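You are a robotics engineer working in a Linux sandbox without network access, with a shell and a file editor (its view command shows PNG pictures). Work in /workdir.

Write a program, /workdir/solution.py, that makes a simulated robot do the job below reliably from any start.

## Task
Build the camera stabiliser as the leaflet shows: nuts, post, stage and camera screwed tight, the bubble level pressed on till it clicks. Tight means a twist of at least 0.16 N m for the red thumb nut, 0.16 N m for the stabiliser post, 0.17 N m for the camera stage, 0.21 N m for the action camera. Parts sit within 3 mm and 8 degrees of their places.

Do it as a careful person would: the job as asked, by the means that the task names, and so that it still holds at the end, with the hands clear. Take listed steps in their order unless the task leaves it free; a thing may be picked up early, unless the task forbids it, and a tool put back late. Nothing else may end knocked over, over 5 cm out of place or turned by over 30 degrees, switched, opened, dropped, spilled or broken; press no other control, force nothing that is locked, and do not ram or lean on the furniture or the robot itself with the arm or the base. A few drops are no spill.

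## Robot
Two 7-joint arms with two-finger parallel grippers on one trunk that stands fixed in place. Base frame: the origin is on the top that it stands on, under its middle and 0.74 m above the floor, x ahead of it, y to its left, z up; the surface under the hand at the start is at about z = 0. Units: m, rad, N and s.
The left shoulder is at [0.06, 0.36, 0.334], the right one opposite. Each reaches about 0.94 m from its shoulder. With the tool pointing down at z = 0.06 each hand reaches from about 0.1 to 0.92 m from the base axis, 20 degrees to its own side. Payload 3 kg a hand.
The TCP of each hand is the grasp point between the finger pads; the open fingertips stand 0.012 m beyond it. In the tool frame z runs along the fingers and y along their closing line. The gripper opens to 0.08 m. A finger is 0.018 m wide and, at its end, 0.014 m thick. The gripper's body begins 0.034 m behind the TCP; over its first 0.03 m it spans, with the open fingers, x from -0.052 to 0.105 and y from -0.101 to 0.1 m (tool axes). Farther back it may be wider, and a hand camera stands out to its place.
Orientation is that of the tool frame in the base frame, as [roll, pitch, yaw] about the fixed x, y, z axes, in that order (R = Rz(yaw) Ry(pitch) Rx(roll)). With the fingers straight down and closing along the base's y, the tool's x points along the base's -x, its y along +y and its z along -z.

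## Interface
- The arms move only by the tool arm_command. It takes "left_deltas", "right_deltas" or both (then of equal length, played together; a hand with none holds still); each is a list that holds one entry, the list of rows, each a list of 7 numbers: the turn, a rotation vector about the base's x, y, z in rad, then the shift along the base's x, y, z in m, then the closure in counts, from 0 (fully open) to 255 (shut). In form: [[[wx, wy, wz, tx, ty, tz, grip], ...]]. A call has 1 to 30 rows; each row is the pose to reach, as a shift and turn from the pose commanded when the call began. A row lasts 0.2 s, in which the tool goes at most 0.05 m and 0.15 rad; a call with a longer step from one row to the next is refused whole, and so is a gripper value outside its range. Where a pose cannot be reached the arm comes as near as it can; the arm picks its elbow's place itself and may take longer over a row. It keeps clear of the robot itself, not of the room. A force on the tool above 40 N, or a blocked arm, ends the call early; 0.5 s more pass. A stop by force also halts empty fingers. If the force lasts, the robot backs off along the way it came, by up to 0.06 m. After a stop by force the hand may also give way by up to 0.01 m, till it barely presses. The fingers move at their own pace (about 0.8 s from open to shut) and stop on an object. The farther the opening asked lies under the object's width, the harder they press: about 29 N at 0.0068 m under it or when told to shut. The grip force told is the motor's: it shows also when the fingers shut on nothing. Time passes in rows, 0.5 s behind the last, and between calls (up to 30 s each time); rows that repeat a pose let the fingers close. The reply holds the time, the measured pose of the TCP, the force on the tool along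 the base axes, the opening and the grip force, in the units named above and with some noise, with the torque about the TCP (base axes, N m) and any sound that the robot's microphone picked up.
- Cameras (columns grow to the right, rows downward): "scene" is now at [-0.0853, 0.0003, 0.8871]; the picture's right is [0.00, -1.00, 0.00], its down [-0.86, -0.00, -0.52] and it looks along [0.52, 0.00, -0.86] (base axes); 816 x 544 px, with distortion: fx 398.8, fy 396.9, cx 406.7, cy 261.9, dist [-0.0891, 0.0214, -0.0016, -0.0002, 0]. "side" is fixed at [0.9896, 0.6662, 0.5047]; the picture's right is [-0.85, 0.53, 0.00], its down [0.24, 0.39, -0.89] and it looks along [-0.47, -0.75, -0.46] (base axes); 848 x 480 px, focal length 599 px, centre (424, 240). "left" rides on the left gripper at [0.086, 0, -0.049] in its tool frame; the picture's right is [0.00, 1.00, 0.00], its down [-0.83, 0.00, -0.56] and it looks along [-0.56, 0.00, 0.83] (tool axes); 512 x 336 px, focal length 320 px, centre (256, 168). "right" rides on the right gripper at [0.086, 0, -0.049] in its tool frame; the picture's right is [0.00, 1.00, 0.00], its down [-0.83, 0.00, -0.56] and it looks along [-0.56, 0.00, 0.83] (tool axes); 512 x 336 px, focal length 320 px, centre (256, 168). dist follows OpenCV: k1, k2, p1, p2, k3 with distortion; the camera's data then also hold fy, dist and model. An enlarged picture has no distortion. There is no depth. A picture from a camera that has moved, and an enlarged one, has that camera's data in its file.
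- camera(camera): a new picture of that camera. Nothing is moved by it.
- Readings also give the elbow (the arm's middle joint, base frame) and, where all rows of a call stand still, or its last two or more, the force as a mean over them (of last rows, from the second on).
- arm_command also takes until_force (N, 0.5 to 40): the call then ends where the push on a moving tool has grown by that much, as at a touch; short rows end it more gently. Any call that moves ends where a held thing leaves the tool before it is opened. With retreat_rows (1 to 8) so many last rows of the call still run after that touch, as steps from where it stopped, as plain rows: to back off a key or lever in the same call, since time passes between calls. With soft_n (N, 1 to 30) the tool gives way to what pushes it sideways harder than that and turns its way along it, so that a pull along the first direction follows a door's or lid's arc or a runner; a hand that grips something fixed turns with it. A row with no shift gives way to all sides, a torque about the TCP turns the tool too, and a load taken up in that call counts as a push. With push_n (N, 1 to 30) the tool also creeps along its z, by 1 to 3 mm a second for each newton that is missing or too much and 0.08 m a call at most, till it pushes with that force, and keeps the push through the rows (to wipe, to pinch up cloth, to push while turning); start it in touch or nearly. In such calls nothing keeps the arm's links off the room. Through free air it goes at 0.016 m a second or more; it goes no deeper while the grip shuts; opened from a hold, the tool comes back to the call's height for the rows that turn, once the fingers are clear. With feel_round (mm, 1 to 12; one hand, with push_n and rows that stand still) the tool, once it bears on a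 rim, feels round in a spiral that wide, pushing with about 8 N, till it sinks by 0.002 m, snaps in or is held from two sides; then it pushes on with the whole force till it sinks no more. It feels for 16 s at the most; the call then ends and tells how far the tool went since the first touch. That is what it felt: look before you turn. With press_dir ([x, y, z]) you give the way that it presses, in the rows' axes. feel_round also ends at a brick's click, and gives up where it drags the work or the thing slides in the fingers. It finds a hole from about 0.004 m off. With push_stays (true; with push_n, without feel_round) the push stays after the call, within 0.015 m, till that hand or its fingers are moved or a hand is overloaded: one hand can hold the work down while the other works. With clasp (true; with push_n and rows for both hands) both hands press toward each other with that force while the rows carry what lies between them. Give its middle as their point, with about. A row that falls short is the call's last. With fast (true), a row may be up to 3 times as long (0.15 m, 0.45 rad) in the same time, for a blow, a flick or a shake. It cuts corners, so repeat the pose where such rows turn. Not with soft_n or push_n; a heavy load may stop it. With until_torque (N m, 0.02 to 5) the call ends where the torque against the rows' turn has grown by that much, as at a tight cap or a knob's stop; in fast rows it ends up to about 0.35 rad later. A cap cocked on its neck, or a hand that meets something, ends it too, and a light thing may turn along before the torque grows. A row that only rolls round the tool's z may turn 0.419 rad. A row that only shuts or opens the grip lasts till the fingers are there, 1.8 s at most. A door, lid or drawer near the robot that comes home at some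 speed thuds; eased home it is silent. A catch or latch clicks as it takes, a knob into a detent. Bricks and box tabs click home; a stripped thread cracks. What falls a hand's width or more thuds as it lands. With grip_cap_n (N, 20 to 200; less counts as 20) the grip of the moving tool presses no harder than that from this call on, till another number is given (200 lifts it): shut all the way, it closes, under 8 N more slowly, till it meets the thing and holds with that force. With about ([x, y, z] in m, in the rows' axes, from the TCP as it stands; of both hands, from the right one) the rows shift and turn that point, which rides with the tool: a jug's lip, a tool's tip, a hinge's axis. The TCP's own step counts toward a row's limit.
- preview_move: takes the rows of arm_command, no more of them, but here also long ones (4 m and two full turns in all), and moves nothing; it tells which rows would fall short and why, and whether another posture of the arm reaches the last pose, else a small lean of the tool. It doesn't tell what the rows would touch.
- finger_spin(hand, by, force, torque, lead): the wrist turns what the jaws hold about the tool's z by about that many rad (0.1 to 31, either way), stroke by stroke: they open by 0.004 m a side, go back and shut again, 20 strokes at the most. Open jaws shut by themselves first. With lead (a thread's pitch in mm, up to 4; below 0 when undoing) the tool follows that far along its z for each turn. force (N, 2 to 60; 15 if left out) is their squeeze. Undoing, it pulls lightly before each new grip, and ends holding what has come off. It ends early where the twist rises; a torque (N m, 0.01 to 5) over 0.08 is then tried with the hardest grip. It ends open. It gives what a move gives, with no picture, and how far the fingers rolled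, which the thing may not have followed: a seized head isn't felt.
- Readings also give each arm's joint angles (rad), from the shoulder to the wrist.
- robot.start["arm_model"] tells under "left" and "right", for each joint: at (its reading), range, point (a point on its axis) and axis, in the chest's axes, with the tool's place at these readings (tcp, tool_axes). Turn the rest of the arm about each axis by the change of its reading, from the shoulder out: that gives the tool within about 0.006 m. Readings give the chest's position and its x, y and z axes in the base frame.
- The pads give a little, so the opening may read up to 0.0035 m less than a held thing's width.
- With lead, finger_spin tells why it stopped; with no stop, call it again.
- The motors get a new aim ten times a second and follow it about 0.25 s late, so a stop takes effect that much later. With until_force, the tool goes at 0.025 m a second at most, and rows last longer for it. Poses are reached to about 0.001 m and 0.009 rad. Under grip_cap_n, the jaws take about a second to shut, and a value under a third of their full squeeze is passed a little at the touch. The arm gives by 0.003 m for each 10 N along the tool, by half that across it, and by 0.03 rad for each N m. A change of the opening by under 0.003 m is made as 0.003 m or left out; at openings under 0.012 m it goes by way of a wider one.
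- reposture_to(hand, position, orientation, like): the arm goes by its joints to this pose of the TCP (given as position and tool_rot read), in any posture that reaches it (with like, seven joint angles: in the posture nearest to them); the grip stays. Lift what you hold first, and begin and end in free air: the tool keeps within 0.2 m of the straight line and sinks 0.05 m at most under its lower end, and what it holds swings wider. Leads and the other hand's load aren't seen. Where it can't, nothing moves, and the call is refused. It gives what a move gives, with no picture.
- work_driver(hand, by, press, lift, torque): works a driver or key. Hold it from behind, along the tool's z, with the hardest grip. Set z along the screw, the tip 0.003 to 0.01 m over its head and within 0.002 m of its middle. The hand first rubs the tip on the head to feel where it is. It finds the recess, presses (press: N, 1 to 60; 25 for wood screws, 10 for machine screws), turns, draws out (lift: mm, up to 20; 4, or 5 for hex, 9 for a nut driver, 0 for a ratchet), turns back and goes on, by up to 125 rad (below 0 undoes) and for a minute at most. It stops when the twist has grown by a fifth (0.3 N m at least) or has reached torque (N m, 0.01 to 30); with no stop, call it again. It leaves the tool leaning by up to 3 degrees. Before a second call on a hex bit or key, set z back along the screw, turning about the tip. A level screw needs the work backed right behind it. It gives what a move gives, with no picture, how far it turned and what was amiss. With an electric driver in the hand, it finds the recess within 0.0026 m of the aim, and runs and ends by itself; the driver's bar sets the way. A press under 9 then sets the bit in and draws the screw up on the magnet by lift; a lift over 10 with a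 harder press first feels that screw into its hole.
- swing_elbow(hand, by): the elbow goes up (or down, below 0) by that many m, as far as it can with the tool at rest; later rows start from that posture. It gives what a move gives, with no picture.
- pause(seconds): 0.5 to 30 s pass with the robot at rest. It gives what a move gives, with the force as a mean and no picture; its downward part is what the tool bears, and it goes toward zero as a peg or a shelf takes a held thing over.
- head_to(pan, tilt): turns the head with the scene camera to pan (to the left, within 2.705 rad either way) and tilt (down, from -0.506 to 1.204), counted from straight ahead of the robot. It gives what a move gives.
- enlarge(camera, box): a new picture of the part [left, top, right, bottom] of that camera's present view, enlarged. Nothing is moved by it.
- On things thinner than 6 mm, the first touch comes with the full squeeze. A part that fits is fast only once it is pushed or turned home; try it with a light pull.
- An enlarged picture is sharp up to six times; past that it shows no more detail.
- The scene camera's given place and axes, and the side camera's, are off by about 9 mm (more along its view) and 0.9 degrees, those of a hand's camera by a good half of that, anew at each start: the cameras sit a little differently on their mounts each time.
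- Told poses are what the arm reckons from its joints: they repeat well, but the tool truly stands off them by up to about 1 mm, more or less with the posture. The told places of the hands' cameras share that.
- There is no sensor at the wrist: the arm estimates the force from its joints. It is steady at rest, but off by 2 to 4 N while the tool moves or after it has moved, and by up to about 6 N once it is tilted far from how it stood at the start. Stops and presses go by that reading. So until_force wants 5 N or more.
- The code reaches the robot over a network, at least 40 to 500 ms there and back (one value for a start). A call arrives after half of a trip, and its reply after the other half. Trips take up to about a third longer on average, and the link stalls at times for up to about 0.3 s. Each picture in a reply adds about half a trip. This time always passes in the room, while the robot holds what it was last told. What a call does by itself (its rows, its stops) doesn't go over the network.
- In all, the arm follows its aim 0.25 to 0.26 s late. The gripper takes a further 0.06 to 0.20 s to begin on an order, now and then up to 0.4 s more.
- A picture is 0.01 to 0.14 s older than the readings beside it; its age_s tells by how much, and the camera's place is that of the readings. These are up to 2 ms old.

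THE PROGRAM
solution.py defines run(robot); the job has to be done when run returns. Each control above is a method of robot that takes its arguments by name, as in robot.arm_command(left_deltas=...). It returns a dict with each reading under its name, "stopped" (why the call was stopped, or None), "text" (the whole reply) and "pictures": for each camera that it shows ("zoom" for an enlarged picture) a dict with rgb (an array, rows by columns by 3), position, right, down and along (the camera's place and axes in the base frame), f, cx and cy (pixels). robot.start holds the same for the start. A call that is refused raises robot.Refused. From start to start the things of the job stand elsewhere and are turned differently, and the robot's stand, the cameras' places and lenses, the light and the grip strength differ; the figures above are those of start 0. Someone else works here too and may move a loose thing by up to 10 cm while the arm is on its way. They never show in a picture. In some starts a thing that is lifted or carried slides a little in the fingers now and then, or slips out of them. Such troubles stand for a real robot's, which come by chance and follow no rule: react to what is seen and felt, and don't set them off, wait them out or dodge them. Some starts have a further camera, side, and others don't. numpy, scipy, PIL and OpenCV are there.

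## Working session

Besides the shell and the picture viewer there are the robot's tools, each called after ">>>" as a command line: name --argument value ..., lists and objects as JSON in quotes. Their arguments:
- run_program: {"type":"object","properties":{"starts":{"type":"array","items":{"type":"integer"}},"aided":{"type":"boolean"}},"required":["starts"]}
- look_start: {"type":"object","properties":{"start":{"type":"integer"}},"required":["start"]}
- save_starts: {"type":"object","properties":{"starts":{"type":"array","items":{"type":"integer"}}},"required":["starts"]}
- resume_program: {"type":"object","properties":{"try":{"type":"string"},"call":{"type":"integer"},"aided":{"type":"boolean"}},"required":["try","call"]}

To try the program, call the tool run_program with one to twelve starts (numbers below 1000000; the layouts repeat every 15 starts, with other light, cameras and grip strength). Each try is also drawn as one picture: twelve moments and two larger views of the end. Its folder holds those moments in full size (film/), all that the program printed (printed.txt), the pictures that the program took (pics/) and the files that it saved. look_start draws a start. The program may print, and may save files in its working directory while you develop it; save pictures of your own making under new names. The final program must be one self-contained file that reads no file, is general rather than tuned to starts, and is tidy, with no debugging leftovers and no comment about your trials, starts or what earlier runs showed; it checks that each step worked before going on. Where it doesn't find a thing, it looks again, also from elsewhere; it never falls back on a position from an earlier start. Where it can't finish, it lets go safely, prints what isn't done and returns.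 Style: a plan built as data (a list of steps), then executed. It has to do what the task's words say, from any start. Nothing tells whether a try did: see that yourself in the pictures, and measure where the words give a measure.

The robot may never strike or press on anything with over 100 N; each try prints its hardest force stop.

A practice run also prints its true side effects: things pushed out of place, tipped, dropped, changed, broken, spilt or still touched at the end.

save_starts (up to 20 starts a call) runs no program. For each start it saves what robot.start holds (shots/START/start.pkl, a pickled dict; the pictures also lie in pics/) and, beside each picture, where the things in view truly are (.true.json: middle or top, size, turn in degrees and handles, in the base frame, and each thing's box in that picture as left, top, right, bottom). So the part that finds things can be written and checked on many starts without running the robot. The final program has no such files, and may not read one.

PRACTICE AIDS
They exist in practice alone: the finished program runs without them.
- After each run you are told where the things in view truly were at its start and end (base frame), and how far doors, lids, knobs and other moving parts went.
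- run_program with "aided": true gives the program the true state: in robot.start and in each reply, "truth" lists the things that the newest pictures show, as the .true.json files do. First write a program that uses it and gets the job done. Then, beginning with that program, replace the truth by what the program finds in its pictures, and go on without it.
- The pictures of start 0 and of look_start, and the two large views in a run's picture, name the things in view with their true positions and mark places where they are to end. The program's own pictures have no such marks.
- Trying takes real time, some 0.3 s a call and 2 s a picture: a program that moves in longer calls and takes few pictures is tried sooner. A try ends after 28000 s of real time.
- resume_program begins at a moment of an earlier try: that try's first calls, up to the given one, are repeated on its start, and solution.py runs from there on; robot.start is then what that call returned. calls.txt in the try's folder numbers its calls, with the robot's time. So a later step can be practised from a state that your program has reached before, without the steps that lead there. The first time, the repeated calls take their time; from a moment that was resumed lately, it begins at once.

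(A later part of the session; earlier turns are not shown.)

```bash
cd /workdir && cat src/c_vision.py
```

```text
# ---------------------------------------------------------------------------- vision

ANY = (-1e3, -999, 999, 1e3)
COLOURS = {  # hue, saturation and value, each rising, level and falling, with the mat as reference
    "dark": (ANY, ANY, (-1, 0, 0.28, 0.40)),
    "steel": (ANY, (-1, 0, 0.14, 0.24), (0.18, 0.28, 9, 10)),
    "sheen": ((160, 180, 240, 260), (-1, 0, 0.30, 0.40), (0.55, 0.75, 9, 10)),
    "brass": ((36, 40, 85, 95), (0.26, 0.40, 9, 10), (0.12, 0.22, 9, 10)),
    "dull brass": ((30, 34, 85, 95), (0.62, 0.72, 9, 10), (0.12, 0.22, 9, 10)),
    "glint": ((50, 60, 100, 125), (0.12, 0.19, 9, 10), (0.70, 0.85, 9, 10)),
    "red": ((-25, -15, 11, 17), (0.40, 0.55, 9, 10), (0.08, 0.15, 9, 10)),
    "orange": ((9, 15, 27, 33), (0.48, 0.60, 9, 10), (0.10, 0.18, 9, 10)),
    "green": ((62, 72, 125, 140), (0.35, 0.50, 9, 10), (0.12, 0.25, 9, 10)),
    "blue": ((180, 195, 240, 255), (0.35, 0.50, 9, 10), (0.06, 0.12, 9, 10)),
    "wood": ((24, 30, 42, 47), (0.30, 0.40, 0.65, 0.78), (0.12, 0.22, 9, 10)),
    "paper": (ANY, (-1, 0, 0.16, 0.24), (0.50, 0.65, 9, 10)),
    "mat": ((38, 44, 62, 75), (0.10, 0.17, 0.29, 0.36), (0.25, 0.40, 0.8, 1.0)),
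}
MAT_COLOUR = np.array([0.57, 0.55, 0.44])
DIRECTIONS = 8
FAINT, PLAUSIBLE, CLEAR, SURE = 0.11, 0.18, 0.38, 0.48  # scores of likeness
HAIR, CLOSE, WIDE = 1.2 * MM, 4 * MM, 18 * MM  # margins to obstacles


def grid(xs, ys, z):
    return np.array(list(product(np.arange(*xs), np.arange(*ys), [z])))


def camera_pose(picture):
    axes = np.column_stack([picture["right"], picture["down"], picture["along"]])
    return Pose(picture["position"], Rotation.from_matrix(axes).as_matrix())


class View:
    """A picture, with its camera's pose corrected by the mount's error."""

    def __init__(self, picture, mount, mat_colour):
        self.told = camera_pose(picture)
        self.pose, self.mat_colour = self.told @ mount, mat_colour
        self.in_the_way = []
        self.f, self.centre = picture["f"], np.array([picture["cx"], picture["cy"]]) - 0.5
        self.rgb = cv2.GaussianBlur(picture["rgb"].astype("f4"), (0, 0), 0.9)
        self.tones = np.sqrt(self.rgb * 255 + 400)
        self.size = np.array(self.rgb.shape[1::-1])

    @property
    def eye(self):
        return self.pose.p

    def project(self, points, pose=None):
        Q = (pose or self.pose).local(points)
        return self.centre + self.f * Q[..., :2] / np.maximum(Q[..., 2:], 1e-3)

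    def shows(self, pixels, margin=3):
        return ((pixels > margin) & (pixels < self.size - 1 - margin)).all(-1)

    def scale(self, point):
        """Metres to a pixel."""
        return norm(point - self.eye) / self.f

    def on_plane(self, pixels, z):
        rays = np.insert((pixels - self.centre) / self.f, 2, 1, axis=-1) @ self.pose.R.T
        return self.eye + rays * (z - self.eye[2]) / rays[..., 2:]

    def colour_at(self, points):
        pixels = self.project(points)
        u, v = pixels[self.shows(pixels)].round().astype(int).T
        return np.median(self.rgb[v, u], axis=0)

    def middle_of(self, colour, points):
        """The pixel in the middle of those points that have a colour."""
        pixels = self.project(points)
        pixels = pixels[self.shows(pixels)]
        u, v = pixels.round().astype(int).T
        return np.average(pixels, axis=0, weights=self.colour_map(colour)[v, u] + 1e-3)

    @cached_property
    def colour_maps(self):
        hsv = cv2.cvtColor(self.rgb * (MAT_COLOUR / self.mat_colour).astype("f4"), cv2.COLOR_RGB2HSV)
        channels = (hsv[..., 0] + 60) % 360 - 60, hsv[..., 1], hsv[..., 2]
        maps = {name: np.prod([np.minimum((c - a) / (b - a), (e - c) / (e - d)).clip(0, 1)
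                               for c, (a, b, d, e) in zip(channels, ranges)], axis=0)
                for name, ranges in COLOURS.items()}
        maps["steel"] = np.maximum(maps["steel"], maps["sheen"])
        maps["brass"] = np.max([maps["brass"], maps["dull brass"], maps["glint"]], axis=0)
        return np.array(list(maps.values()))

    def colour_map(self, colour):
        return self.colour_maps[list(COLOURS).index(colour)]

    def only(self, colour):
        """This view with nothing in it but the patches of one colour."""
        view = copy(self)
        view.tones = cv2.merge([cv2.GaussianBlur(self.colour_map(colour), (0, 0), 1.5) * 60 + 1000] * 3)
        return view

    @cached_property
    def edge_maps(self):
        """For each direction of an edge, how clearly one runs near each pixel."""
        gx, gy = (cv2.Sobel(self.tones, cv2.CV_32F, *d, scale=1 / 8) for d in ((1, 0), (0, 1)))
        xx, xy, yy = (gx * gx).sum(2), (gx * gy).sum(2), (gy * gy).sum(2)
        energy = xx + yy + 1e-6
        strength = energy / (energy + 30)
        maps = []
        for angle in np.arange(DIRECTIONS) * np.pi / DIRECTIONS:
            c, s = float(np.cos(angle)), float(np.sin(angle))
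            aligned = (s * s * xx - 2 * s * c * xy + c * c * yy) / energy
            maps.append(cv2.GaussianBlur(strength * aligned ** 4, (0, 0), 1.0))
        return np.array(maps)

    def tangents(self, points, directions):
        pixels = self.project(points)
        return pixels, unit(self.project(points + 1e-4 * directions) - pixels)

    def edges_near(self, points, directions, reach):
        """The picture's edges across from the model's: their pixels, normals and weights."""
        pixels, along = self.tangents(points, directions)
        across = along[:, ::-1] * (1, -1)
        span = max(2.0, reach / self.scale(points.mean(0)))
        offsets = np.arange(-np.ceil(span) - 2, np.ceil(span) + 3)
        grid = (pixels[:, None, None] + offsets[:, None, None] * across[:, None, None]
                + np.array([[-1.5], [0], [1.5]]) * along[:, None, None])
        profile = cv2.remap(self.tones, grid.reshape(len(points), -1, 2).astype("f4"), None, cv2.INTER_LINEAR,
                            borderMode=cv2.BORDER_REPLICATE).reshape(len(points), -1, 3, 3).mean(2)
        slope = norm(profile[:, 2:] - profile[:, :-2]) / 2
        before, here, after, offsets = slope[:, :-2], slope[:, 1:-1], slope[:, 2:], offsets[2:-2]
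        peaks = (here >= after) & (here > before)
        best = np.arange(len(points)), np.argmax(peaks * np.sqrt(here) * np.exp(-0.7 * (offsets / span) ** 2), 1)
        light = profile[best[0][:, None], best[1][:, None] + np.arange(5)] ** 4  # a lens blurs light, not tones
        a, b, c = np.log(1 + norm(light[:, 2:] - light[:, :-2])).T
        shift = offsets[best[1]] + np.clip((a - c) / 2 / np.minimum(a - 2 * b + c, -1e-6), -1.2, 1.2)
        return pixels + shift[:, None] * across, across, np.clip((here[best] - 1) / 5, 0, 1) * peaks.any(1)

    def apart_from(self, things):
        """A map that is 0 where these things cover the picture, and 1 elsewhere."""
        free = np.ones(self.size[::-1], "u1")
        for thing in things:
            for solid in thing.kind.solids:
                pixels = self.project(thing.pose(solid.skin(solid.radius / 4)[0]))
                if self.shows(pixels).any():
                    cv2.fillConvexPoly(free, cv2.convexHull(pixels.clip(-9999, 9999).astype("i4")), 0)
        return free

    def in_sight(self, points, others):
        return self.shows(self.project(points)) & ~hidden(points, self.eye, [*others, *self.in_the_way])


def spacing(kind):
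    return max(1.5 * MM, kind.radius / 40)


def fit(things, views, reaches, give, others=(), mount=False, about=None):
    """Moves the things as one, so that their edges meet those in the pictures.

    `reaches` are the search widths in mm, pass by pass. `give` is how far the present pose may
    be off: along x, y, z in mm and round them in degrees, about the middle or a given point. With
    `mount`, the error of the camera's mount is found as well, given to the views and returned.
    """
    give = np.r_[give, [10, 10, 10, 1, 1, 1] * mount] * np.tile(np.repeat([MM, DEG], 3), 1 + mount)
    middle = np.mean([t.centre for t in things], axis=0) if about is None else about
    error, moved = views[0].told.inverse() @ views[0].pose, np.zeros(len(give))
    for reach in reaches:
        found = []
        for view, thing in product(views, things):
            points, tangents = thing.outline(view.eye, spacing(thing.kind))
            seen = view.in_sight(points, [t for t in (*things, *others) if t is not thing])
            if seen.any():
                found.append((view, points[seen], *view.edges_near(points[seen], tangents[seen], reach * MM)))
        if not found:
            break

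        def changes(x):
            x = x * give
            motion = Pose().turned(x[3:6], middle).shifted(x[:3])
            return motion, error @ Pose(x[6:9], turn(x[9:])) if mount else None

        def misses(x):
            motion, fixed = changes(x)
            return np.concatenate([((view.project(motion(points), fixed and view.told @ fixed) - pixels) * across)
                                   .sum(1) * view.scale(middle) / MM for view, points, pixels, across, _ in found])

        x = np.zeros(len(give))
        miss, trust = misses(x), np.concatenate([f[-1] for f in found])
        J = np.column_stack([(misses(1e-3 * e) - miss) / 1e-3 for e in np.eye(len(x))])
        for share in (0.6, 0.6, 0.3, 0.3, 0.3):
            weights = trust / (1 + ((miss + J @ x) / (share * reach)) ** 2) / reach
            x = -np.linalg.solve(J.T @ (J * weights[:, None]) + np.eye(len(x)), J.T @ (weights * miss) + moved)
        motion, fixed = changes(x)
        middle, moved = motion(middle), moved + x
        for thing in things:
            thing.pose = motion @ thing.pose
        if mount:
            error = fixed
            for view in views:
                view.pose = view.told @ error
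    return error


def likeness(things, views, others=(), enough=np.inf):
    """From 0 to 1: how well the things' edges and colours agree with the pictures.

    It is lowered if most of their outline is out of sight, unless `enough` points of it show.
    """
    edges, colours, total = [], [], 0
    for view, thing in product(views, things):
        hiding = [t for t in (*things, *others) if t is not thing]
        points, tangents = thing.outline(view.eye, spacing(thing.kind))
        seen = view.in_sight(points, hiding)
        total += len(points)
        if seen.any():
            slack = max(0.4 * MM, 0.9 * view.scale(thing.centre), thing.kind.radius / 150)
            pixels, _, trust = view.edges_near(points[seen], tangents[seen], 1.5 * slack)
            miss = norm(pixels - view.project(points[seen])) * view.scale(thing.centre)
            edges.extend(trust * np.exp(-(miss / slack) ** 2))
            points, colour = thing.face(view.eye)
            seen = view.in_sight(points, hiding)
            u, v = view.project(points[seen]).round().astype(int).T
            colours.extend(view.colour_maps[colour[seen], v, u])
    if not edges or not colours:
        return 0.0
    return np.mean(edges) * (0.2 + 0.8 * np.mean(colours)) * min(1, len(edges) / min(total / 1.5, enough))


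def marks(thing, views, others):
    """From 0 to 1: how well the colours agree, with each of the thing's solids counting alike."""
    shares = []
    for solid in thing.kind.solids:
        skin, normals = solid.skin(max(solid.radius / 4, MM))
        found = []
        for view in views:
            facing = (normals * unit(thing.pose.local(view.eye) - skin)).sum(1) > 0.3
            points = thing.pose(skin[facing] - normals[facing] * 0.05 * MM)
            u, v = view.project(points[view.in_sight(points, [thing, *others])]).round().astype(int).T
            found.extend(view.colour_map(solid.colour)[v, u])
        if len(found) > 8:
            shares.append(np.mean(found))
    return np.mean(shares or [0])


def slide(view, thing, others, window):
    """Shifts the thing to where the picture looks most like it, and scores it there."""
    points, tangents = thing.outline(view.eye, max(2.5 * MM, thing.kind.radius / 25))
    seen = ~hidden(points, view.eye, others)
    pixels, along = view.tangents(points[seen], tangents[seen])
    direction = np.round(np.arctan2(along[:, 1], along[:, 0]) / np.pi * DIRECTIONS).astype(int) % DIRECTIONS
    skin, colour = thing.face(view.eye)
    shown = ~hidden(skin, view.eye, others)
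    if min(seen.mean(), shown.mean()) < 0.3:
        return
    span = int(window / view.scale(thing.centre))
    shifts = np.array(list(product(np.arange(-span, span + 1, 1 if span < 12 else 2), repeat=2)))

    def mean(maps, layer, at):
        u, v = (np.clip(at[:, k, None].round().astype(int) + shifts[:, k], 0, view.size[k] - 1) for k in (0, 1))
        return maps[layer[:, None], v, u].mean(0)

    scores = (mean(view.edge_maps, direction, pixels)
              * (0.1 + mean(view.colour_maps, colour[shown], view.project(skin[shown]))))
    target = view.on_plane(view.project(thing.centre) + shifts[scores.argmax()], thing.centre[2])
    thing.pose, thing.score = thing.pose.shifted(target - thing.centre), scores.max()


def blobs(view, kind, region, known):
    """Pixels where the picture has a new patch of the kind's colour and size, the clearest first."""
    solid = kind.solids[0]
    size = np.sort(solid.half)[1] / view.scale(view.on_plane(view.size / 2, 0))
    shrink = max(1.0, size / 6)
    colours = {solid.colour, "steel" if kind is STAGE else "green" if kind is LEVEL else solid.colour}

    def blurred(image, by):
        image = cv2.resize(image, None, fx=1 / shrink, fy=1 / shrink, interpolation=cv2.INTER_AREA)
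        return cv2.GaussianBlur(image, (0, 0), by * size / shrink)

    ground = cv2.medianBlur(view.tones.clip(0, 255).astype("u1"), 2 * min(int(3 * size), 100) + 1)
    stands_out = (norm(view.tones - ground) / 20).clip(0.2, 1)
    match = np.max([view.colour_map(c) for c in colours], axis=0) * stands_out
    match *= view.apart_from(thing for thing in known if thing.kind in PARTS)
    enclosed = np.sort([blurred(edges, 1.0) for edges in view.edge_maps], axis=0)[:5].mean(0)
    match = (blurred(match, 0.7) - blurred(match, 1.8)) * enclosed / (enclosed + 0.02)
    v, u = np.nonzero((match == cv2.dilate(match, np.ones((5, 5)))) & (match > 0.02))
    pixels = ((np.c_[u, v] + 0.5) * shrink - 0.5)[np.argsort(-match[v, u])]
    return pixels[region(view.on_plane(pixels, MAT_HEIGHT + min(kind.height / 2, 0.03)))]


def nearest_to_rays(eyes, points):
    across = [np.eye(3) - np.outer(d, d) for d in unit(np.array(points) - eyes)]
    return np.linalg.solve(sum(across) + 1e-3 * np.eye(3), sum(A @ p for A, p in zip(across, points)) + 1e-3 * points[0])


def ramp(inward):
    """From 0 at an edge to 1 a little way inside it."""
    return np.clip(inward / CLOSE, 0, 1)


class Bench:
    """What is known to stand on the bench."""

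    def __init__(self):
        self.clear()

    def clear(self):
        self.mat, self.fixtures, self.built, self.loose = None, [], [], []

    @property
    def things(self):
        return [t for t in (self.mat, *self.fixtures, *self.built, *self.loose) if t]

    def outside(self, points):
        """How far points lie beyond the mat's edge, seen from above."""
        return (np.abs(self.mat.pose.local(points)[..., :2]) - MAT.solids[1].half[:2]).max(-1)

    def in_area(self, points):
        """Whether points lie on or near the mat, and not behind the leaflet."""
        inside = self.outside(points) < 0.16
        for leaflet in self.fixtures[:1]:
            local = leaflet.pose.local(points)
            inside &= (local[..., 1] < 0.01) | (np.abs(local[..., 0]) > LEAFLET.solids[0].half[0])
        return inside

    @property
    def foot(self):
        return self.built[0]

    def move_work(self, pose):
        """Puts the foot there, with all that is built on it."""
        foot = self.foot.pose
        motion = Pose().turned(Z * (pose.yaw - foot.yaw), foot.p).shifted(pose.p - foot.p)
        for thing in self.built:
            thing.pose = motion @ thing.pose

    @contextmanager
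    def without(self, thing):
        things = self.loose if thing in self.loose else self.built
        index = things.index(thing)
        things.remove(thing)
        try:
            yield
        finally:
            things.insert(index, thing)

    def apart_from(self, *things):
        return [t for t in self.things if t not in things]

    def is_clear(self, spheres, margin, close_to=()):
        """Whether spheres keep a margin; near some things, and then the ground, a hair is enough."""
        centres, radii = spheres[:, :3], spheres[:, 3]
        if (centres[:, 2] - radii).min() < (HAIR if close_to else margin):
            return False
        things, grown = self.things, radii[:, None] + margin
        middles = np.array([thing.centre for thing in things])
        apart = norm(middles - middles.clip((centres - grown).min(0), (centres + grown).max(0)))
        for thing in (thing for thing, distance in zip(things, apart) if distance < thing.kind.radius):
            needed = radii + (HAIR if close_to and thing in (self.mat, *close_to) else margin)
            near = (norm(centres - thing.centre) < thing.kind.radius + needed) & (centres[:, 2] < thing.top + needed)
            if near.any() and (thing.distance(centres[near]) < needed[near]).any():
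                return False
        return True

    def intrusion(self, spheres):
        """How far spheres reach into the clutter that may lie to the left and right of the mat."""
        beyond = np.abs(self.mat.pose.local(spheres[:, :3])[:, 0]) - MAT.solids[1].half[0] - 0.05
        return max(0.0, (np.minimum(beyond, 0.1 - spheres[:, 2]) + spheres[:, 3]).max())

    def height_over_ground(self, kind, pose):
        """How far a thing is over the table, the mat or, being a part, the foot's plate."""
        points, plate = pose(kind.hull), FOOT.solids[0]
        ground = MAT_HEIGHT * (ramp(-self.outside(points)) if self.mat else kind is not MAT)
        if self.built and kind in PARTS:
            on_plate = ramp(-plate.distance(self.foot.pose.local(points) * (1, 1, 0) + plate.pose.p))
            ground = ground + (plate.pose.p[2] + plate.half[2]) * on_plate
        return (points[:, 2] - ground).min()

    def rest(self, view, kind, pose):
        """The pose, moved along the line of sight till the thing lies on the ground."""
        for _ in range(3):
            sight = view.eye - pose(kind.centre)
            pose = pose.shifted(-sight / sight[2] * self.height_over_ground(kind, pose))
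        return pose

    def slopes(self, kind, place, others):
        """The level directions in which a part at a place may slope down from something that it leans on."""
        ways, leans = np.array([turn(Z * a * DEG) @ X for a in range(0, 360, 30)]), False
        for height in (0.5 * MAT_HEIGHT, 1.5 * MAT_HEIGHT):
            ends = np.r_[place[:2], height] + np.array([-ways, ways]) * (kind.radius + CLOSE)
            behind, ahead = np.any([np.zeros(ends.shape[:2]), *(t.distance(ends) < CLOSE for t in others)], axis=0)
            leans |= behind & ~ahead
        return ways[leans]

    def attitudes(self, kind, place, others):
        """The orientations in which a kind can lie at a place; upright comes first."""
        if kind in (MAT, LEAFLET):
            return [turn(Z * (90 + a) * DEG) for a in range(-15, 16, 3)]
        found, step = [], 22.5 if kind.round and kind.radius < 0.05 else 15
        for up in kind.rests:
            yaws = [0] if kind.round and abs(up[2]) == 1 else np.arange(0, 180 if kind.reversible else 360, step)
            found += [turn(Z * yaw * DEG) @ turn(swing(up, Z)) for yaw in yaws]
        if kind.round and kind.radius < 0.05:
            for way, up in product(self.slopes(kind, place, others), [up for up in kind.rests if abs(up[2]) == 1]):
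                found += [turn(np.cross(Z, way) * a * DEG) @ turn(swing(up, Z)) for a in (14, 26, 38, 50, 64)]
        return found

    def candidates(self, view, kind, pixel, others, only_upright=False):
        """The likeliest ways for a kind to lie at a pixel, fitted and scored."""
        anchor = kind.solids[0]
        place = view.on_plane(pixel, MAT_HEIGHT + anchor.pose.p[2])
        window = np.clip(anchor.half.max() - 0.4 * np.median(anchor.half), 0.009, 0.07)
        found = []
        for R in self.attitudes(kind, place, others)[:1 if only_upright else None]:
            found.append(Thing(kind, self.rest(view, kind, Pose(place - R @ anchor.pose.p, R))))
            slide(view, found[-1], others, window)
        found = sorted(found, key=lambda t: -t.score)[:8 if kind in (HANDLE, CAMERA) else 4]
        for thing in found:
            standing = thing.pose.tilt < DEG
            lean = 0 if standing and (kind.round or kind.radius > 0.1) else 6
            coarse = max(1, kind.radius / 0.06)
            if window > 0.03:
                slide(view, thing, others, window / 2)
            for reaches in ((4 * coarse, 3 * coarse), (2 * coarse, 1.5)):
                thing.pose = self.rest(view, kind, thing.pose)
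                fit([thing], [view], reaches, (10, 10, 0, lean, lean, 10), others)
            thing.score = likeness([thing], [view], others) * (1 if standing else 0.92)
        return sorted(found, key=lambda t: -t.score)

    def resolve(self, thing, views):
        """The best way for a thing to lie, by several views of it. Its small marks tell its ends apart."""
        kind, others, anchor = thing.kind, self.apart_from(thing), thing.kind.solids[0].pose.p

        def refined(guess):
            fit([guess], views, (5, 3, 2, 1.5, 1), (4, 4, 4, 8, 8, 8), others)
            guess.score = likeness([guess], views, others)
            return guess

        def merit(guess):
            sunk = min(0.0, self.height_over_ground(kind, guess.pose) + 2 * MM)
            return guess.score * np.exp(sunk / (10 * MM)) * (0.5 + marks(guess, views, others))

        guesses = [self.candidates(view, kind, view.project(thing.pose(anchor)), others) for view in views]
        crossing = nearest_to_rays([v.eye for v in views], [g[0].centre for g in guesses])
        guesses = [g.moved(Pose(crossing - g.centre)) for found in guesses for g in found[:3]] + [copy(thing)]
        best = max(map(refined, guesses), key=merit)
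        for _ in range(2):
            flipped = [Thing(kind, best.pose.turned(axis * np.pi, best.pose(anchor))) for axis in best.pose.R.T]
            before, best = best, max([best, *map(refined, flipped)], key=merit)
            if best is before or kind.round:
                break
        return best

    def recognise(self, views, wanted, region, known, expected=()):
        """Finds up to the wanted number of each kind, apart from the known things."""
        found = []
        for big, (only_upright, needed) in product((True, False), ((True, CLEAR), (False, PLAUSIBLE))):
            others, guesses = [*known, *found], []
            lacking = {k: n - sum(t.kind is k for t in found) for k, n in wanted.items()
                       if (k.radius > 0.035) == big and (k.round or not only_upright)}
            for view, kind in product(views, lacking):
                hints = [view.project(t.pose(kind.solids[0].pose.p)) for t in expected if t.kind is kind]
                pixels = np.vstack([*hints, blobs(view, kind, region, others)])
                covering = [t for t in others if t.kind is not FOOT or only_upright]
                pixels = pixels[~hidden(view.on_plane(pixels, 0.015), view.eye, covering + view.in_the_way)]
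                for pixel in pixels[:lacking[kind] + (16 if only_upright else 5 if big else 10)] if lacking[kind] else ():
                    if big and any(t.kind is kind and t.score > SURE for t, _ in guesses):
                        break
                    guesses.append((self.candidates(view, kind, pixel, others, only_upright)[0], view))
            accepted = []
            for guess, view in sorted(guesses, key=lambda g: -g[0].score):
                points = guess.pose(guess.kind.hull)
                taken = hidden(points + 0.2 * (points - view.eye), view.eye, accepted).mean() > 0.6
                clash = any((t.distance(points) < -2 * MM).mean() > 0.04 or norm(t.centre - guess.centre) < 0.01
                            for t in (*others, *accepted) if t.kind is not MAT)
                if guess.score > needed and lacking[guess.kind] and region(guess.centre) and not (taken or clash):
                    accepted.append(guess)
                    lacking[guess.kind] -= 1
            found += accepted
        return found
```

```bash
cd /workdir && cat src/d_arm.py src/e_grasps.py
```

```text
# ---------------------------------------------------------------------------- the robot

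FULL_GAP, FINGERTIP, PALM = 0.08, 0.012, 0.034
HAND_CAMERA = (0.086, 0, -0.049)
DOWN = np.diag([-1.0, 1.0, -1.0])
ROW_SHIFT, ROW_TURN, ROW_ROLL, MOST_ROWS = 0.045, 0.14, 0.41, 30
REST_POSTURE = [-0.35, -0.52, -0.32, 2.48, -0.17, 1.15, 0.03]
SAFE_HEIGHT = 0.38


@lru_cache(maxsize=None)
def hand_spheres(gap_mm):
    """Spheres that fill the hand: rows of x, y, z and radius in the tool's frame."""
    rows = []
    for side, z in product((1, -1), (10, 4, -2, -8, -15, -22, -29)):
        thickness = 14 + 0.28 * (10 - z)
        rows += [(x, side * (gap_mm / 2 + y), z, 2) for x in (-7, 7) for y in (2, thickness - 2)]
        rows += [(0, side * (gap_mm + thickness) / 2, min(z, 5), 7)]
    rows += [(x, y, -47, 13) for x in (-9, 9) for y in np.linspace(-89, 89, 16)]
    rows += [(0, y, z, 30) for z in (-66, -84) for y in np.linspace(-73, 73, 9)]
    rows += [(-38, y, z, 16) for y in (-8, 8) for z in (-63, -74)] + [(-49, y, -48, 4) for y in (-16, 0, 16)]
    rows += [(94, 0, -62, 25), (74, 0, -75, 15), (55, 0, -86, 15), (36, 0, -93, 15)]
    rows += [(0, y, -132, 32) for y in (-60, 60)] + [(0, 0, z, 50) for z in range(-130, -290, -30)]
    return np.array(rows) * MM


def placed(spheres, poses):
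    return np.vstack([np.c_[pose(spheres[:, :3]), spheres[:, 3]] for pose in poses])


def hand_at(pose, gap):
    return placed(hand_spheres(round(gap / MM)), [pose])


class Bulk:
    """Spheres that block the view."""

    def __init__(self, spheres):
        self.centres, self.radii = spheres[:, :3], spheres[:, 3]

    def blocks(self, points, eye):
        along = unit(points - eye) @ (self.centres - eye).T
        in_line = norm(self.centres - eye) ** 2 - along ** 2 < self.radii ** 2
        return (in_line & (along < norm(points - eye)[:, None])).any(1)


def distance_between(spheres, points):
    return (norm(spheres[:, None, :3] - points) - spheres[:, 3:]).min()


def lean_and_roll(a, b):
    """The turn from a to b, split into a swing of the z axis and a roll about it."""
    lean = swing(a.axis, b.axis)
    return lean, turn_vector(b.R @ (turn(lean) @ a.R).T) @ b.axis


def line(a, b, shift=ROW_SHIFT, angle=ROW_TURN, winding=0):
    """Evenly spaced poses after a, up to b, with so many more whole rolls on the way."""
    lean, roll = lean_and_roll(a, b)
    roll += winding * 2 * np.pi
    count = int(max(norm(b.p - a.p) / shift, np.hypot(norm(lean), roll) / angle)) + 1
    return [Pose(a.p + (b.p - a.p) * s, turn(lean * s) @ turn(a.axis * roll * s) @ a.R)
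            for s in np.arange(1, count + 1) / count]


def raised(pose, height):
    return pose.shifted(Z * max(0.0, height - pose.p[2]))


class Chain:
    """The kinematics of an arm."""

    def __init__(self, model, chest):
        self.zero, self.range = np.array(model["at"]), np.array(model["range"])
        self.points, self.axes = chest(model["point"]), unit(np.array(model["axis"])) @ chest.R.T
        self.tool = chest @ Pose(model["tcp"], Rotation.from_matrix(np.transpose(model["tool_axes"])).as_matrix())

    def forward(self, q):
        """The tool's pose, and a point on each joint's axis with its direction."""
        link, points, axes = Pose(), [], []
        for point, axis, angle in zip(self.points, self.axes, q - self.zero):
            points.append(link(point))
            axes.append(link.R @ axis)
            R = turn(axis * angle)
            link = link @ Pose(point - R @ point, R)
        return link @ self.tool, np.array(points), np.array(axes)

    def follow(self, q, poses):
        """The last posture and the spheres that the arm sweeps; no posture if out of reach."""
        swept = []
        for pose in poses:
            before = q
            for _ in range(2):
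                tool, points, axes = self.forward(q)
                J = np.vstack([np.cross(axes, tool.p - points).T, axes.T])
                miss = np.r_[pose.p - tool.p, cv2.Rodrigues(pose.R @ tool.R.T)[0].ravel()]
                q = q + J.T @ np.linalg.solve(J @ J.T + 1e-6 * np.eye(6), miss)
            at_limit = (q < self.range[:, 0] + 0.08) & (q < before) | (q > self.range[:, 1] - 0.08) & (q > before)
            if at_limit.any() or q[3] < min(0.7, before[3]) or np.abs(q - before).max() > 0.4:
                return None, None
            forearm, inward = np.linspace(points[3], points[5], 6), -axes[5] * np.sign(points[1, 1])
            swept += [np.linspace(points[1], points[3], 5), forearm + 0.075 * inward, forearm - 0.015 * inward,
                      points[6:]]
        return q, np.insert(np.vstack(swept), 3, 0.06, axis=1)


class Course:
    """A motion that is played through on the models. It is false once it has met an obstacle."""

    def __init__(self, arm, gap=None):
        self.arm, self.pose, self.q, self.load = arm, arm.pose, arm.q, arm.load
        self.gap, self.rows, self.in_reach = gap or arm.gap, [], True
        self.own_base, self.other_arm = arm.middle_line()[:6], arm.other.middle_line()

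    def __bool__(self):
        return self.q is not None

    def but(self, **changes):
        course = copy(self)
        vars(course).update(changes)
        return course

    def is_clear(self, poses, margin, close_to=()):
        spheres = hand_spheres(round(self.gap / MM))
        if self.load and not close_to:
            hull = self.load.hull[::len(self.load.kind.hull) // 80 + 1]
            spheres = np.vstack([spheres, np.insert(hull, 3, MM, axis=1)])
        return self.arm.bench.is_clear(placed(spheres, poses), margin, close_to)

    def straight(self, goal, margin=CLOSE, close_to=(), winding=0):
        if not (self and self.is_clear([goal], margin, close_to)
                and self.is_clear(line(self.pose, goal, 0.01, 0.08, winding), margin, close_to)):
            return self.but(q=None)
        rows = line(self.pose, goal, winding=winding)
        q, links = self.arm.chain.follow(self.q, rows)
        if q is None:
            return self.but(q=None, in_reach=False)
        hand = placed(hand_spheres(80)[::3], rows)
        if not (self.arm.bench.is_clear(links, margin) and distance_between(hand, self.own_base) > 0.11
                and distance_between(np.vstack([hand, links]), self.other_arm) > 0.135):
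            return self.but(q=None)
        return self.but(pose=goal, q=q, rows=[*self.rows, *rows, goal])

    def into_the_open(self):
        """Steps aside from the work if it overhangs the hand."""
        bench = self.arm.bench
        if bench.built and not self.is_clear(line(self.pose, raised(self.pose, SAFE_HEIGHT), 0.02), HAIR):
            aside = self.pose.shifted(0.07 * unit((self.pose.p - bench.foot.pose.p) * (1, 1, 0)))
            return self.straight(aside, HAIR) or self
        return self

    def travel(self, goal, margin=WIDE):
        """Up, across and down, as low as the things on the way allow."""
        if not self or not self.is_clear([goal], CLOSE):
            return self.but(q=None)
        start = self.into_the_open()
        for winding in (0, -np.sign(lean_and_roll(start.pose, goal)[1])):
            lowest = min(start.pose.p[2], goal.p[2])
            for height in np.arange(lowest, max(lowest, SAFE_HEIGHT) + 0.05, 0.04):
                up, over = raised(start.pose, height), raised(goal, height)
                course = start.straight(up, HAIR) if height > start.pose.p[2] else start
                course = course.straight(over, margin, winding=winding)
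                course = course.straight(goal) if height > goal.p[2] else course
                if course:
                    return course
                if not course.in_reach:
                    break
        return self.but(q=None)

    def roll_room(self, sense):
        """How far the wrist can still roll, anticlockwise (1) or clockwise (-1) seen from above."""
        rising = int(sense * self.arm.chain.forward(self.q)[2][6, 2] > 0)
        return max(0.0, abs(self.arm.chain.range[6, rising] - self.q[6]) - 0.15)


class Camera:
    def __init__(self, robot, name, bench):
        self.robot, self.name, self.bench = robot, name, bench
        picture = robot.start["pictures"][name]
        self.f, self.size = picture["f"], np.array(picture["rgb"].shape[1::-1])
        self.centre = np.array([picture["cx"], picture["cy"]])
        self.mount, self.mat_colour = Pose(), MAT_COLOUR * 255

    def enlarge(self, told, points):
        """An enlarged picture of some points, from the camera's told pose."""
        local = (told @ self.mount).local(points)
        pixels = np.clip(self.centre + self.f * local[:, :2] / np.maximum(local[:, 2:], 0.01), 0, self.size)
        half = self.size / 2 * np.clip((np.ptp(pixels, axis=0) / self.size).max(), 1 / 6, 1)
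        middle = np.clip((pixels.min(0) + pixels.max(0)) / 2, half, self.size - half)
        box = np.r_[middle - half, middle + half].round().astype(int).tolist()
        return self.robot.enlarge(camera=self.name, box=box)["pictures"]["zoom"]

    def view(self, picture):
        return View(picture, self.mount, self.mat_colour)

    def balance(self, view):
        """Takes the mat's colour from a view that shows enough of it."""
        pixels = np.array(list(product(np.linspace(0.05, 0.95, 16), repeat=2))) * view.size
        points = view.on_plane(pixels, MAT_HEIGHT + MM)
        bare = (self.bench.outside(points) < -0.015) & view.in_sight(points, self.bench.things)
        if bare.mean() > 0.25:
            view.mat_colour = self.mat_colour = view.colour_at(points[bare])
        return view


class Arm:
    def __init__(self, robot, side, bench):
        self.robot, self.side, self.bench, start = robot, side, bench, robot.start
        chest = Pose(start["chest position"], np.transpose(start["chest axes"]))
        self.chain = Chain(start["arm_model"][side], chest)
        self.shoulder, self.other, self.clicked = self.chain.points[1], None, False
        self.read(start)
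        self.aim, self.closure = self.pose, 0.0  # what was last commanded
        self.load = None                         # the held part, in the tool's frame
        self.camera, self.calibrated = Camera(robot, side, bench), False
        self.lens = Pose(HAND_CAMERA, self.pose.R.T @ camera_pose(start["pictures"][side]).R)
        outward = np.sign(self.shoulder[1])
        self.berth = Pose(self.shoulder * (1, 1, 0) + (0.3, 0.26 * outward, 0.36), turn(Z * 0.6 * outward) @ DOWN)

    def read(self, reply):
        def own(name):
            return np.array(reply[f"{self.side}_{name}"])

        self.pose = Pose(own("position"), Rotation.from_euler("xyz", own("tool_rot")).as_matrix())
        self.q, self.gap = own("joint angles"), float(own("finger_gap"))
        self.force, self.torque = own("wrist_force"), own("ft_torque")
        self.clicked |= "click" in reply["text"] or "snap" in reply["text"]

    def middle_line(self):
        """Points along the arm, from its base to its wrist."""
        corners = [self.shoulder * (1, 1, 0), *self.chain.forward(self.q)[1][1:6:2]]
        return np.vstack([np.linspace(a, b, 6) for a, b in zip(corners, corners[1:])])

    def bulk(self):
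        return Bulk(np.vstack([hand_at(self.pose, self.gap), np.insert(self.middle_line(), 3, 0.07, axis=1)]))

    def roll_to(self, pose):
        """How far the wrist has to roll to a pose: the long way round if it has no room for the short one."""
        roll = lean_and_roll(self.pose, pose)[1]
        end = self.q[6] + roll * np.sign(self.chain.axes[6] @ self.chain.tool.axis)
        return abs(roll) if self.chain.range[6, 0] < end < self.chain.range[6, 1] else 2 * np.pi - abs(roll)

    def follow(self, poses, **options):
        """Sends poses as rows. Returns why the arm was stopped, if it was."""
        for first in range(0, len(poses), MOST_ROWS):
            chunk = poses[first:first + MOST_ROWS]
            rows = [[*turn_vector(pose.R @ self.aim.R.T).tolist(), *(pose.p - self.aim.p).tolist(), self.closure]
                    for pose in chunk]
            reply = self.robot.arm_command(**{f"{self.side}_deltas": [rows]}, **options)
            self.read(reply)
            if reply["stopped"] and "until_force" in options and len(poses) > 1:
                way = unit(chunk[-1].p - self.aim.p)
                self.aim = self.aim.shifted(way * (way @ (self.pose.p - self.aim.p)))
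            else:
                self.aim = self.pose if reply["stopped"] or "push_n" in options else chunk[-1]
            if self.load and (self.gap < 0.004 or "left the tool" in str(reply["stopped"])):
                part, self.load = self.load.moved(self.pose), None
                raise Slipped(part)
            if reply["stopped"]:
                return reply["stopped"]
        return None

    def go(self, goal, shift=ROW_SHIFT, **options):
        return self.follow(line(self.aim, goal, shift), **options)

    def run(self, course):
        if not course:
            raise Failed("found no free way")
        if not self.load:
            self.closure = closure_for(course.gap)
        self.relax()
        if self.follow(course.rows) or norm(self.pose.p - course.pose.p) > 0.006:
            raise Failed("the arm was held up on its way")

    def relax(self):
        """In free air: takes the measured pose for the commanded one if the two have parted."""
        if norm(self.pose.p - self.aim.p) > 1.3 * MM or norm(turn_vector(self.pose.R @ self.aim.R.T)) > 0.6 * DEG:
            self.aim = self.pose

    def settle(self, goal, tip):
        """Comes down to a pose in free air, and again till a point of the tool is well placed."""
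        self.go(goal, 0.01)
        for _ in range(2):
            miss = (self.pose(tip) - goal(tip)) * (1, 1, 0)
            if norm(miss) > 0.5 * MM:
                self.aim = self.aim.shifted(0.7 * miss)
                self.follow([goal.shifted(Z * z * MM) for z in (6, 6, 3, 0)])

    def set_gap(self, gap):
        self.closure = closure_for(gap)
        self.follow([self.aim])

    def roll(self, angle, rate=ROW_ROLL, sink=0.0, about=None, **options):
        """Turns about the upright through a point, or through the tool, and sinks meanwhile."""
        about = self.aim.p if about is None else about
        if norm((about - self.aim.p)[:2]) > 0.1 * MM or angle_between(self.aim.axis, -Z) > DEG:
            rate = min(rate, ROW_TURN)
        count = int(abs(angle) / rate) + 1
        return self.follow([self.aim.turned(Z * angle * s, about).shifted(-Z * sink * s)
                            for s in np.arange(1, count + 1) / count], **options)

    def snap(self, points):
        """A view of some points from the hand, placed by the arm's own reckoning."""
        picture = self.camera.enlarge(self.pose @ self.lens, points)
        tool = Pose(self.pose.p, camera_pose(picture).R @ self.lens.R.T)
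        view = self.camera.view({**picture, "position": tool(HAND_CAMERA)})
        view.tool = tool
        view.in_the_way = [Thing(FINGER, view.tool @ upright(Y * side * self.gap / 2, np.arccos(side)))
                           for side in (1, -1)]
        return self.camera.balance(view)

    def park(self):
        """Takes the hand out of the head camera's view and the other arm's way."""
        if norm(self.pose.p - self.berth.p) > 0.01:
            self.aim = self.pose
            self.follow(Course(self).into_the_open().rows)
            inward = unit((self.shoulder - self.pose.p) * (1, 1, 0))
            beyond_reach = max(0.0, norm((self.shoulder - self.pose.p)[:2]) - 0.65)
            over = raised(self.pose, SAFE_HEIGHT - 0.1)
            self.follow(line(self.aim, over) + line(over, raised(over, SAFE_HEIGHT).shifted(inward * beyond_reach)))
            angles = Rotation.from_matrix(self.berth.R).as_euler("xyz")
            try:
                self.read(self.robot.reposture_to(hand=self.side, position=self.berth.p.tolist(),
                                                  orientation=angles.tolist(), like=REST_POSTURE))
            except self.robot.Refused:
                self.run(Course(self).travel(self.berth))
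            self.aim = self.pose

    def unwind(self):
        """Parks the empty hand if the elbow has wandered far to one side, as it does over long rolls."""
        shoulder, elbow, wrist = self.chain.forward(self.q)[1][1:6:2]
        if abs((elbow - shoulder) @ unit(np.cross(wrist - shoulder, Z))) > 0.15:
            self.park()


def closure_for(gap):
    return float(np.clip(255 * (1 - gap / FULL_GAP), 0, 255))

# ---------------------------------------------------------------------------- taking and laying down

BACK_OFF = 0.055
# How far a grip may lie from the pads' middle, in mm: toward their tips, and toward their lower edge.
PINCHES = ((0, 0), (3, 0), (5, 0), (7, 0), (8.5, 0), (8.5, 3), (8.5, 5), (9.5, 0), (9.5, 4), (9.5, 6.5), (10.5, 0))


@dataclass
class Grasp:
    pose: Pose
    gap: float
    width: float
    load: Thing               # the part in the tool's frame
    margin: float
    cost: float

    @property
    def before(self):
        return self.pose.shifted(-self.pose.axis * BACK_OFF)


def tool_axes(thing, grip):
    """The orientations in which the fingers can close on a grip."""
    axis = thing.pose.axis
    if grip.axis is None:
        level = unit(swing(Z, axis)) if abs(axis[2]) < 0.999 else thing.pose.R[:, 0]
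        closings = [turn(axis * a * DEG) @ level for a in range(0, 360, 15)]
    else:
        closings = [sign * thing.pose.R @ grip.axis for sign in (1, -1)]
    for y in closings:
        if abs(y[2]) < 0.6:
            down = unit(y * y[2] - Z)
            most = 80 if thing.centre[2] > 0.1 else 50
            leans = range(-most, most + 1, 10) if abs(y[2]) < 0.1 or grip.axis is not None else [0]
            for z in [turn(y * a * DEG) @ down for a in leans] + [-axis] * bool(abs(y @ axis) < 0.01 and axis[2] > 0.5):
                yield np.column_stack([np.cross(y, z), y, z])


def grasps(bench, thing, to_mount, aside=0):
    """The free ways to take a thing, the best first; `to_mount` keeps those it can be mounted with.

    Where the fingers have no room at its middle, it is taken a few mm aside.
    """
    found = []
    for grip in thing.kind.grips:
        for R in tool_axes(thing, grip):
            tilt = angle_between(R[:, 2], -thing.pose.axis) / DEG
            camera_above = R[:, 0] @ thing.pose.axis > -0.1
            if to_mount and not (grip.tilt and grip.tilt[0] <= tilt <= grip.tilt[1] and camera_above):
                continue
            for (shallow, high), play in product(PINCHES, (14, 8)):
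                if tilt < 1 and grip.at[2] + shallow < FINGERTIP / MM + grip.floor or high and (to_mount or aside):
                    continue
                off = np.array([aside + high * np.sign(R[2, 0]), 0, -shallow])
                pose = Pose(thing.pose(np.array(grip.at) * MM) + R @ off * MM, R)
                gap = min(FULL_GAP, (grip.width + play) * MM)
                if not bench.is_clear(hand_at(pose, gap), CLOSE, [thing]):
                    continue
                swept = np.vstack([hand_at(pose.shifted(-R[:, 2] * d), gap) for d in np.linspace(0, BACK_OFF, 7)])
                margin = next((m for m in (WIDE, 0.01, CLOSE) if bench.is_clear(swept, m, [thing])), None)
                if margin:
                    cost = (0.5 * angle_between(R[:, 2], -Z) + abs(R[2, 1]) + 0.03 * (shallow + high + 14 - play)
                            + 50 * (WIDE - margin) + 40 * bench.intrusion(swept))
                    load = thing.moved(pose.inverse())
                    found.append(Grasp(pose, gap, grip.width * MM, load, margin, cost))
                    break
    if not (found or to_mount or aside):
        found = grasps(bench, thing, False, 4) + grasps(bench, thing, False, -4)
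    return sorted(found, key=lambda g: g.cost)


def landings(load, R, gap):
    """Ways to lay a held part down over the origin: (cost, tool pose), the best first.

    Rests from which the part can be mounted are cheap. It may be let go a little tilted or high.
    """
    kind, found = load.kind, []
    spins = [turn(Z * a * DEG) for a in range(0, 360, 15 if kind.round else 360)]
    for up in {tuple((spin @ rest).round(6)) for rest in (*kind.ready, *kind.rests) for spin in spins}:
        full = swing(R @ load.pose.R @ up, Z)
        to_go = min(angle_between(np.array(up), ready) for ready in kind.ready)
        steady = kind.steady if to_go < DEG else min(kind.steady, 14)
        for left in np.linspace(0, steady * DEG, 5) if norm(full) < 2 else ():
            tool = Pose(R=turn(full * max(0.0, 1 - left / max(norm(full), 1e-6))) @ R)
            part, hand = load.moved(tool), hand_at(tool, gap)
            lowest = part.hull[:, 2].min()
            drop = max(0.0, lowest - (hand[:, 2] - hand[:, 3]).min() + 2 * MM)
            if drop < 6 * MM and left <= norm(full):
                cost = 3 * to_go + 2 * left + 250 * drop + 0.1 * norm(full) + 0.5 * angle_between(tool.axis, -Z)
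                found.append((cost, tool.shifted(-np.r_[part.centre[:2], lowest - drop])))
    return sorted(found, key=lambda f: f[0])


def free_spots(bench, kind, shoulder):
    """Bare places on the mat, well apart, the roomiest first. An arm should not pass the work to get there."""
    x, y = MAT.solids[1].half[:2] - kind.radius - 0.015
    spots = bench.mat.pose(grid((-x, x, 0.015), (-y, y, 0.015), MAT_HEIGHT))
    room = np.min([t.distance(spots + Z * min(t.top - 0.02, 0.09)) - (0.07 if t.top > 0.08 else 0)
                   for t in bench.apart_from(bench.mat)], axis=0) - kind.radius
    ways, work = (spots - shoulder)[:, :2], (bench.foot.centre - shoulder)[:2]
    passing = norm(work - ways * np.minimum(ways @ work / norm(ways) ** 2, 1)[:, None])
    cost = 0.15 * np.abs(norm(ways) - 0.5) - np.minimum(room, 0.05) - np.minimum(passing, 0.18)
    chosen = []
    for spot in spots[np.argsort(cost)]:
        if len(chosen) < 12 and all(norm(spot - other) > 0.05 for other in chosen):
            chosen.append(spot)
    return chosen
```

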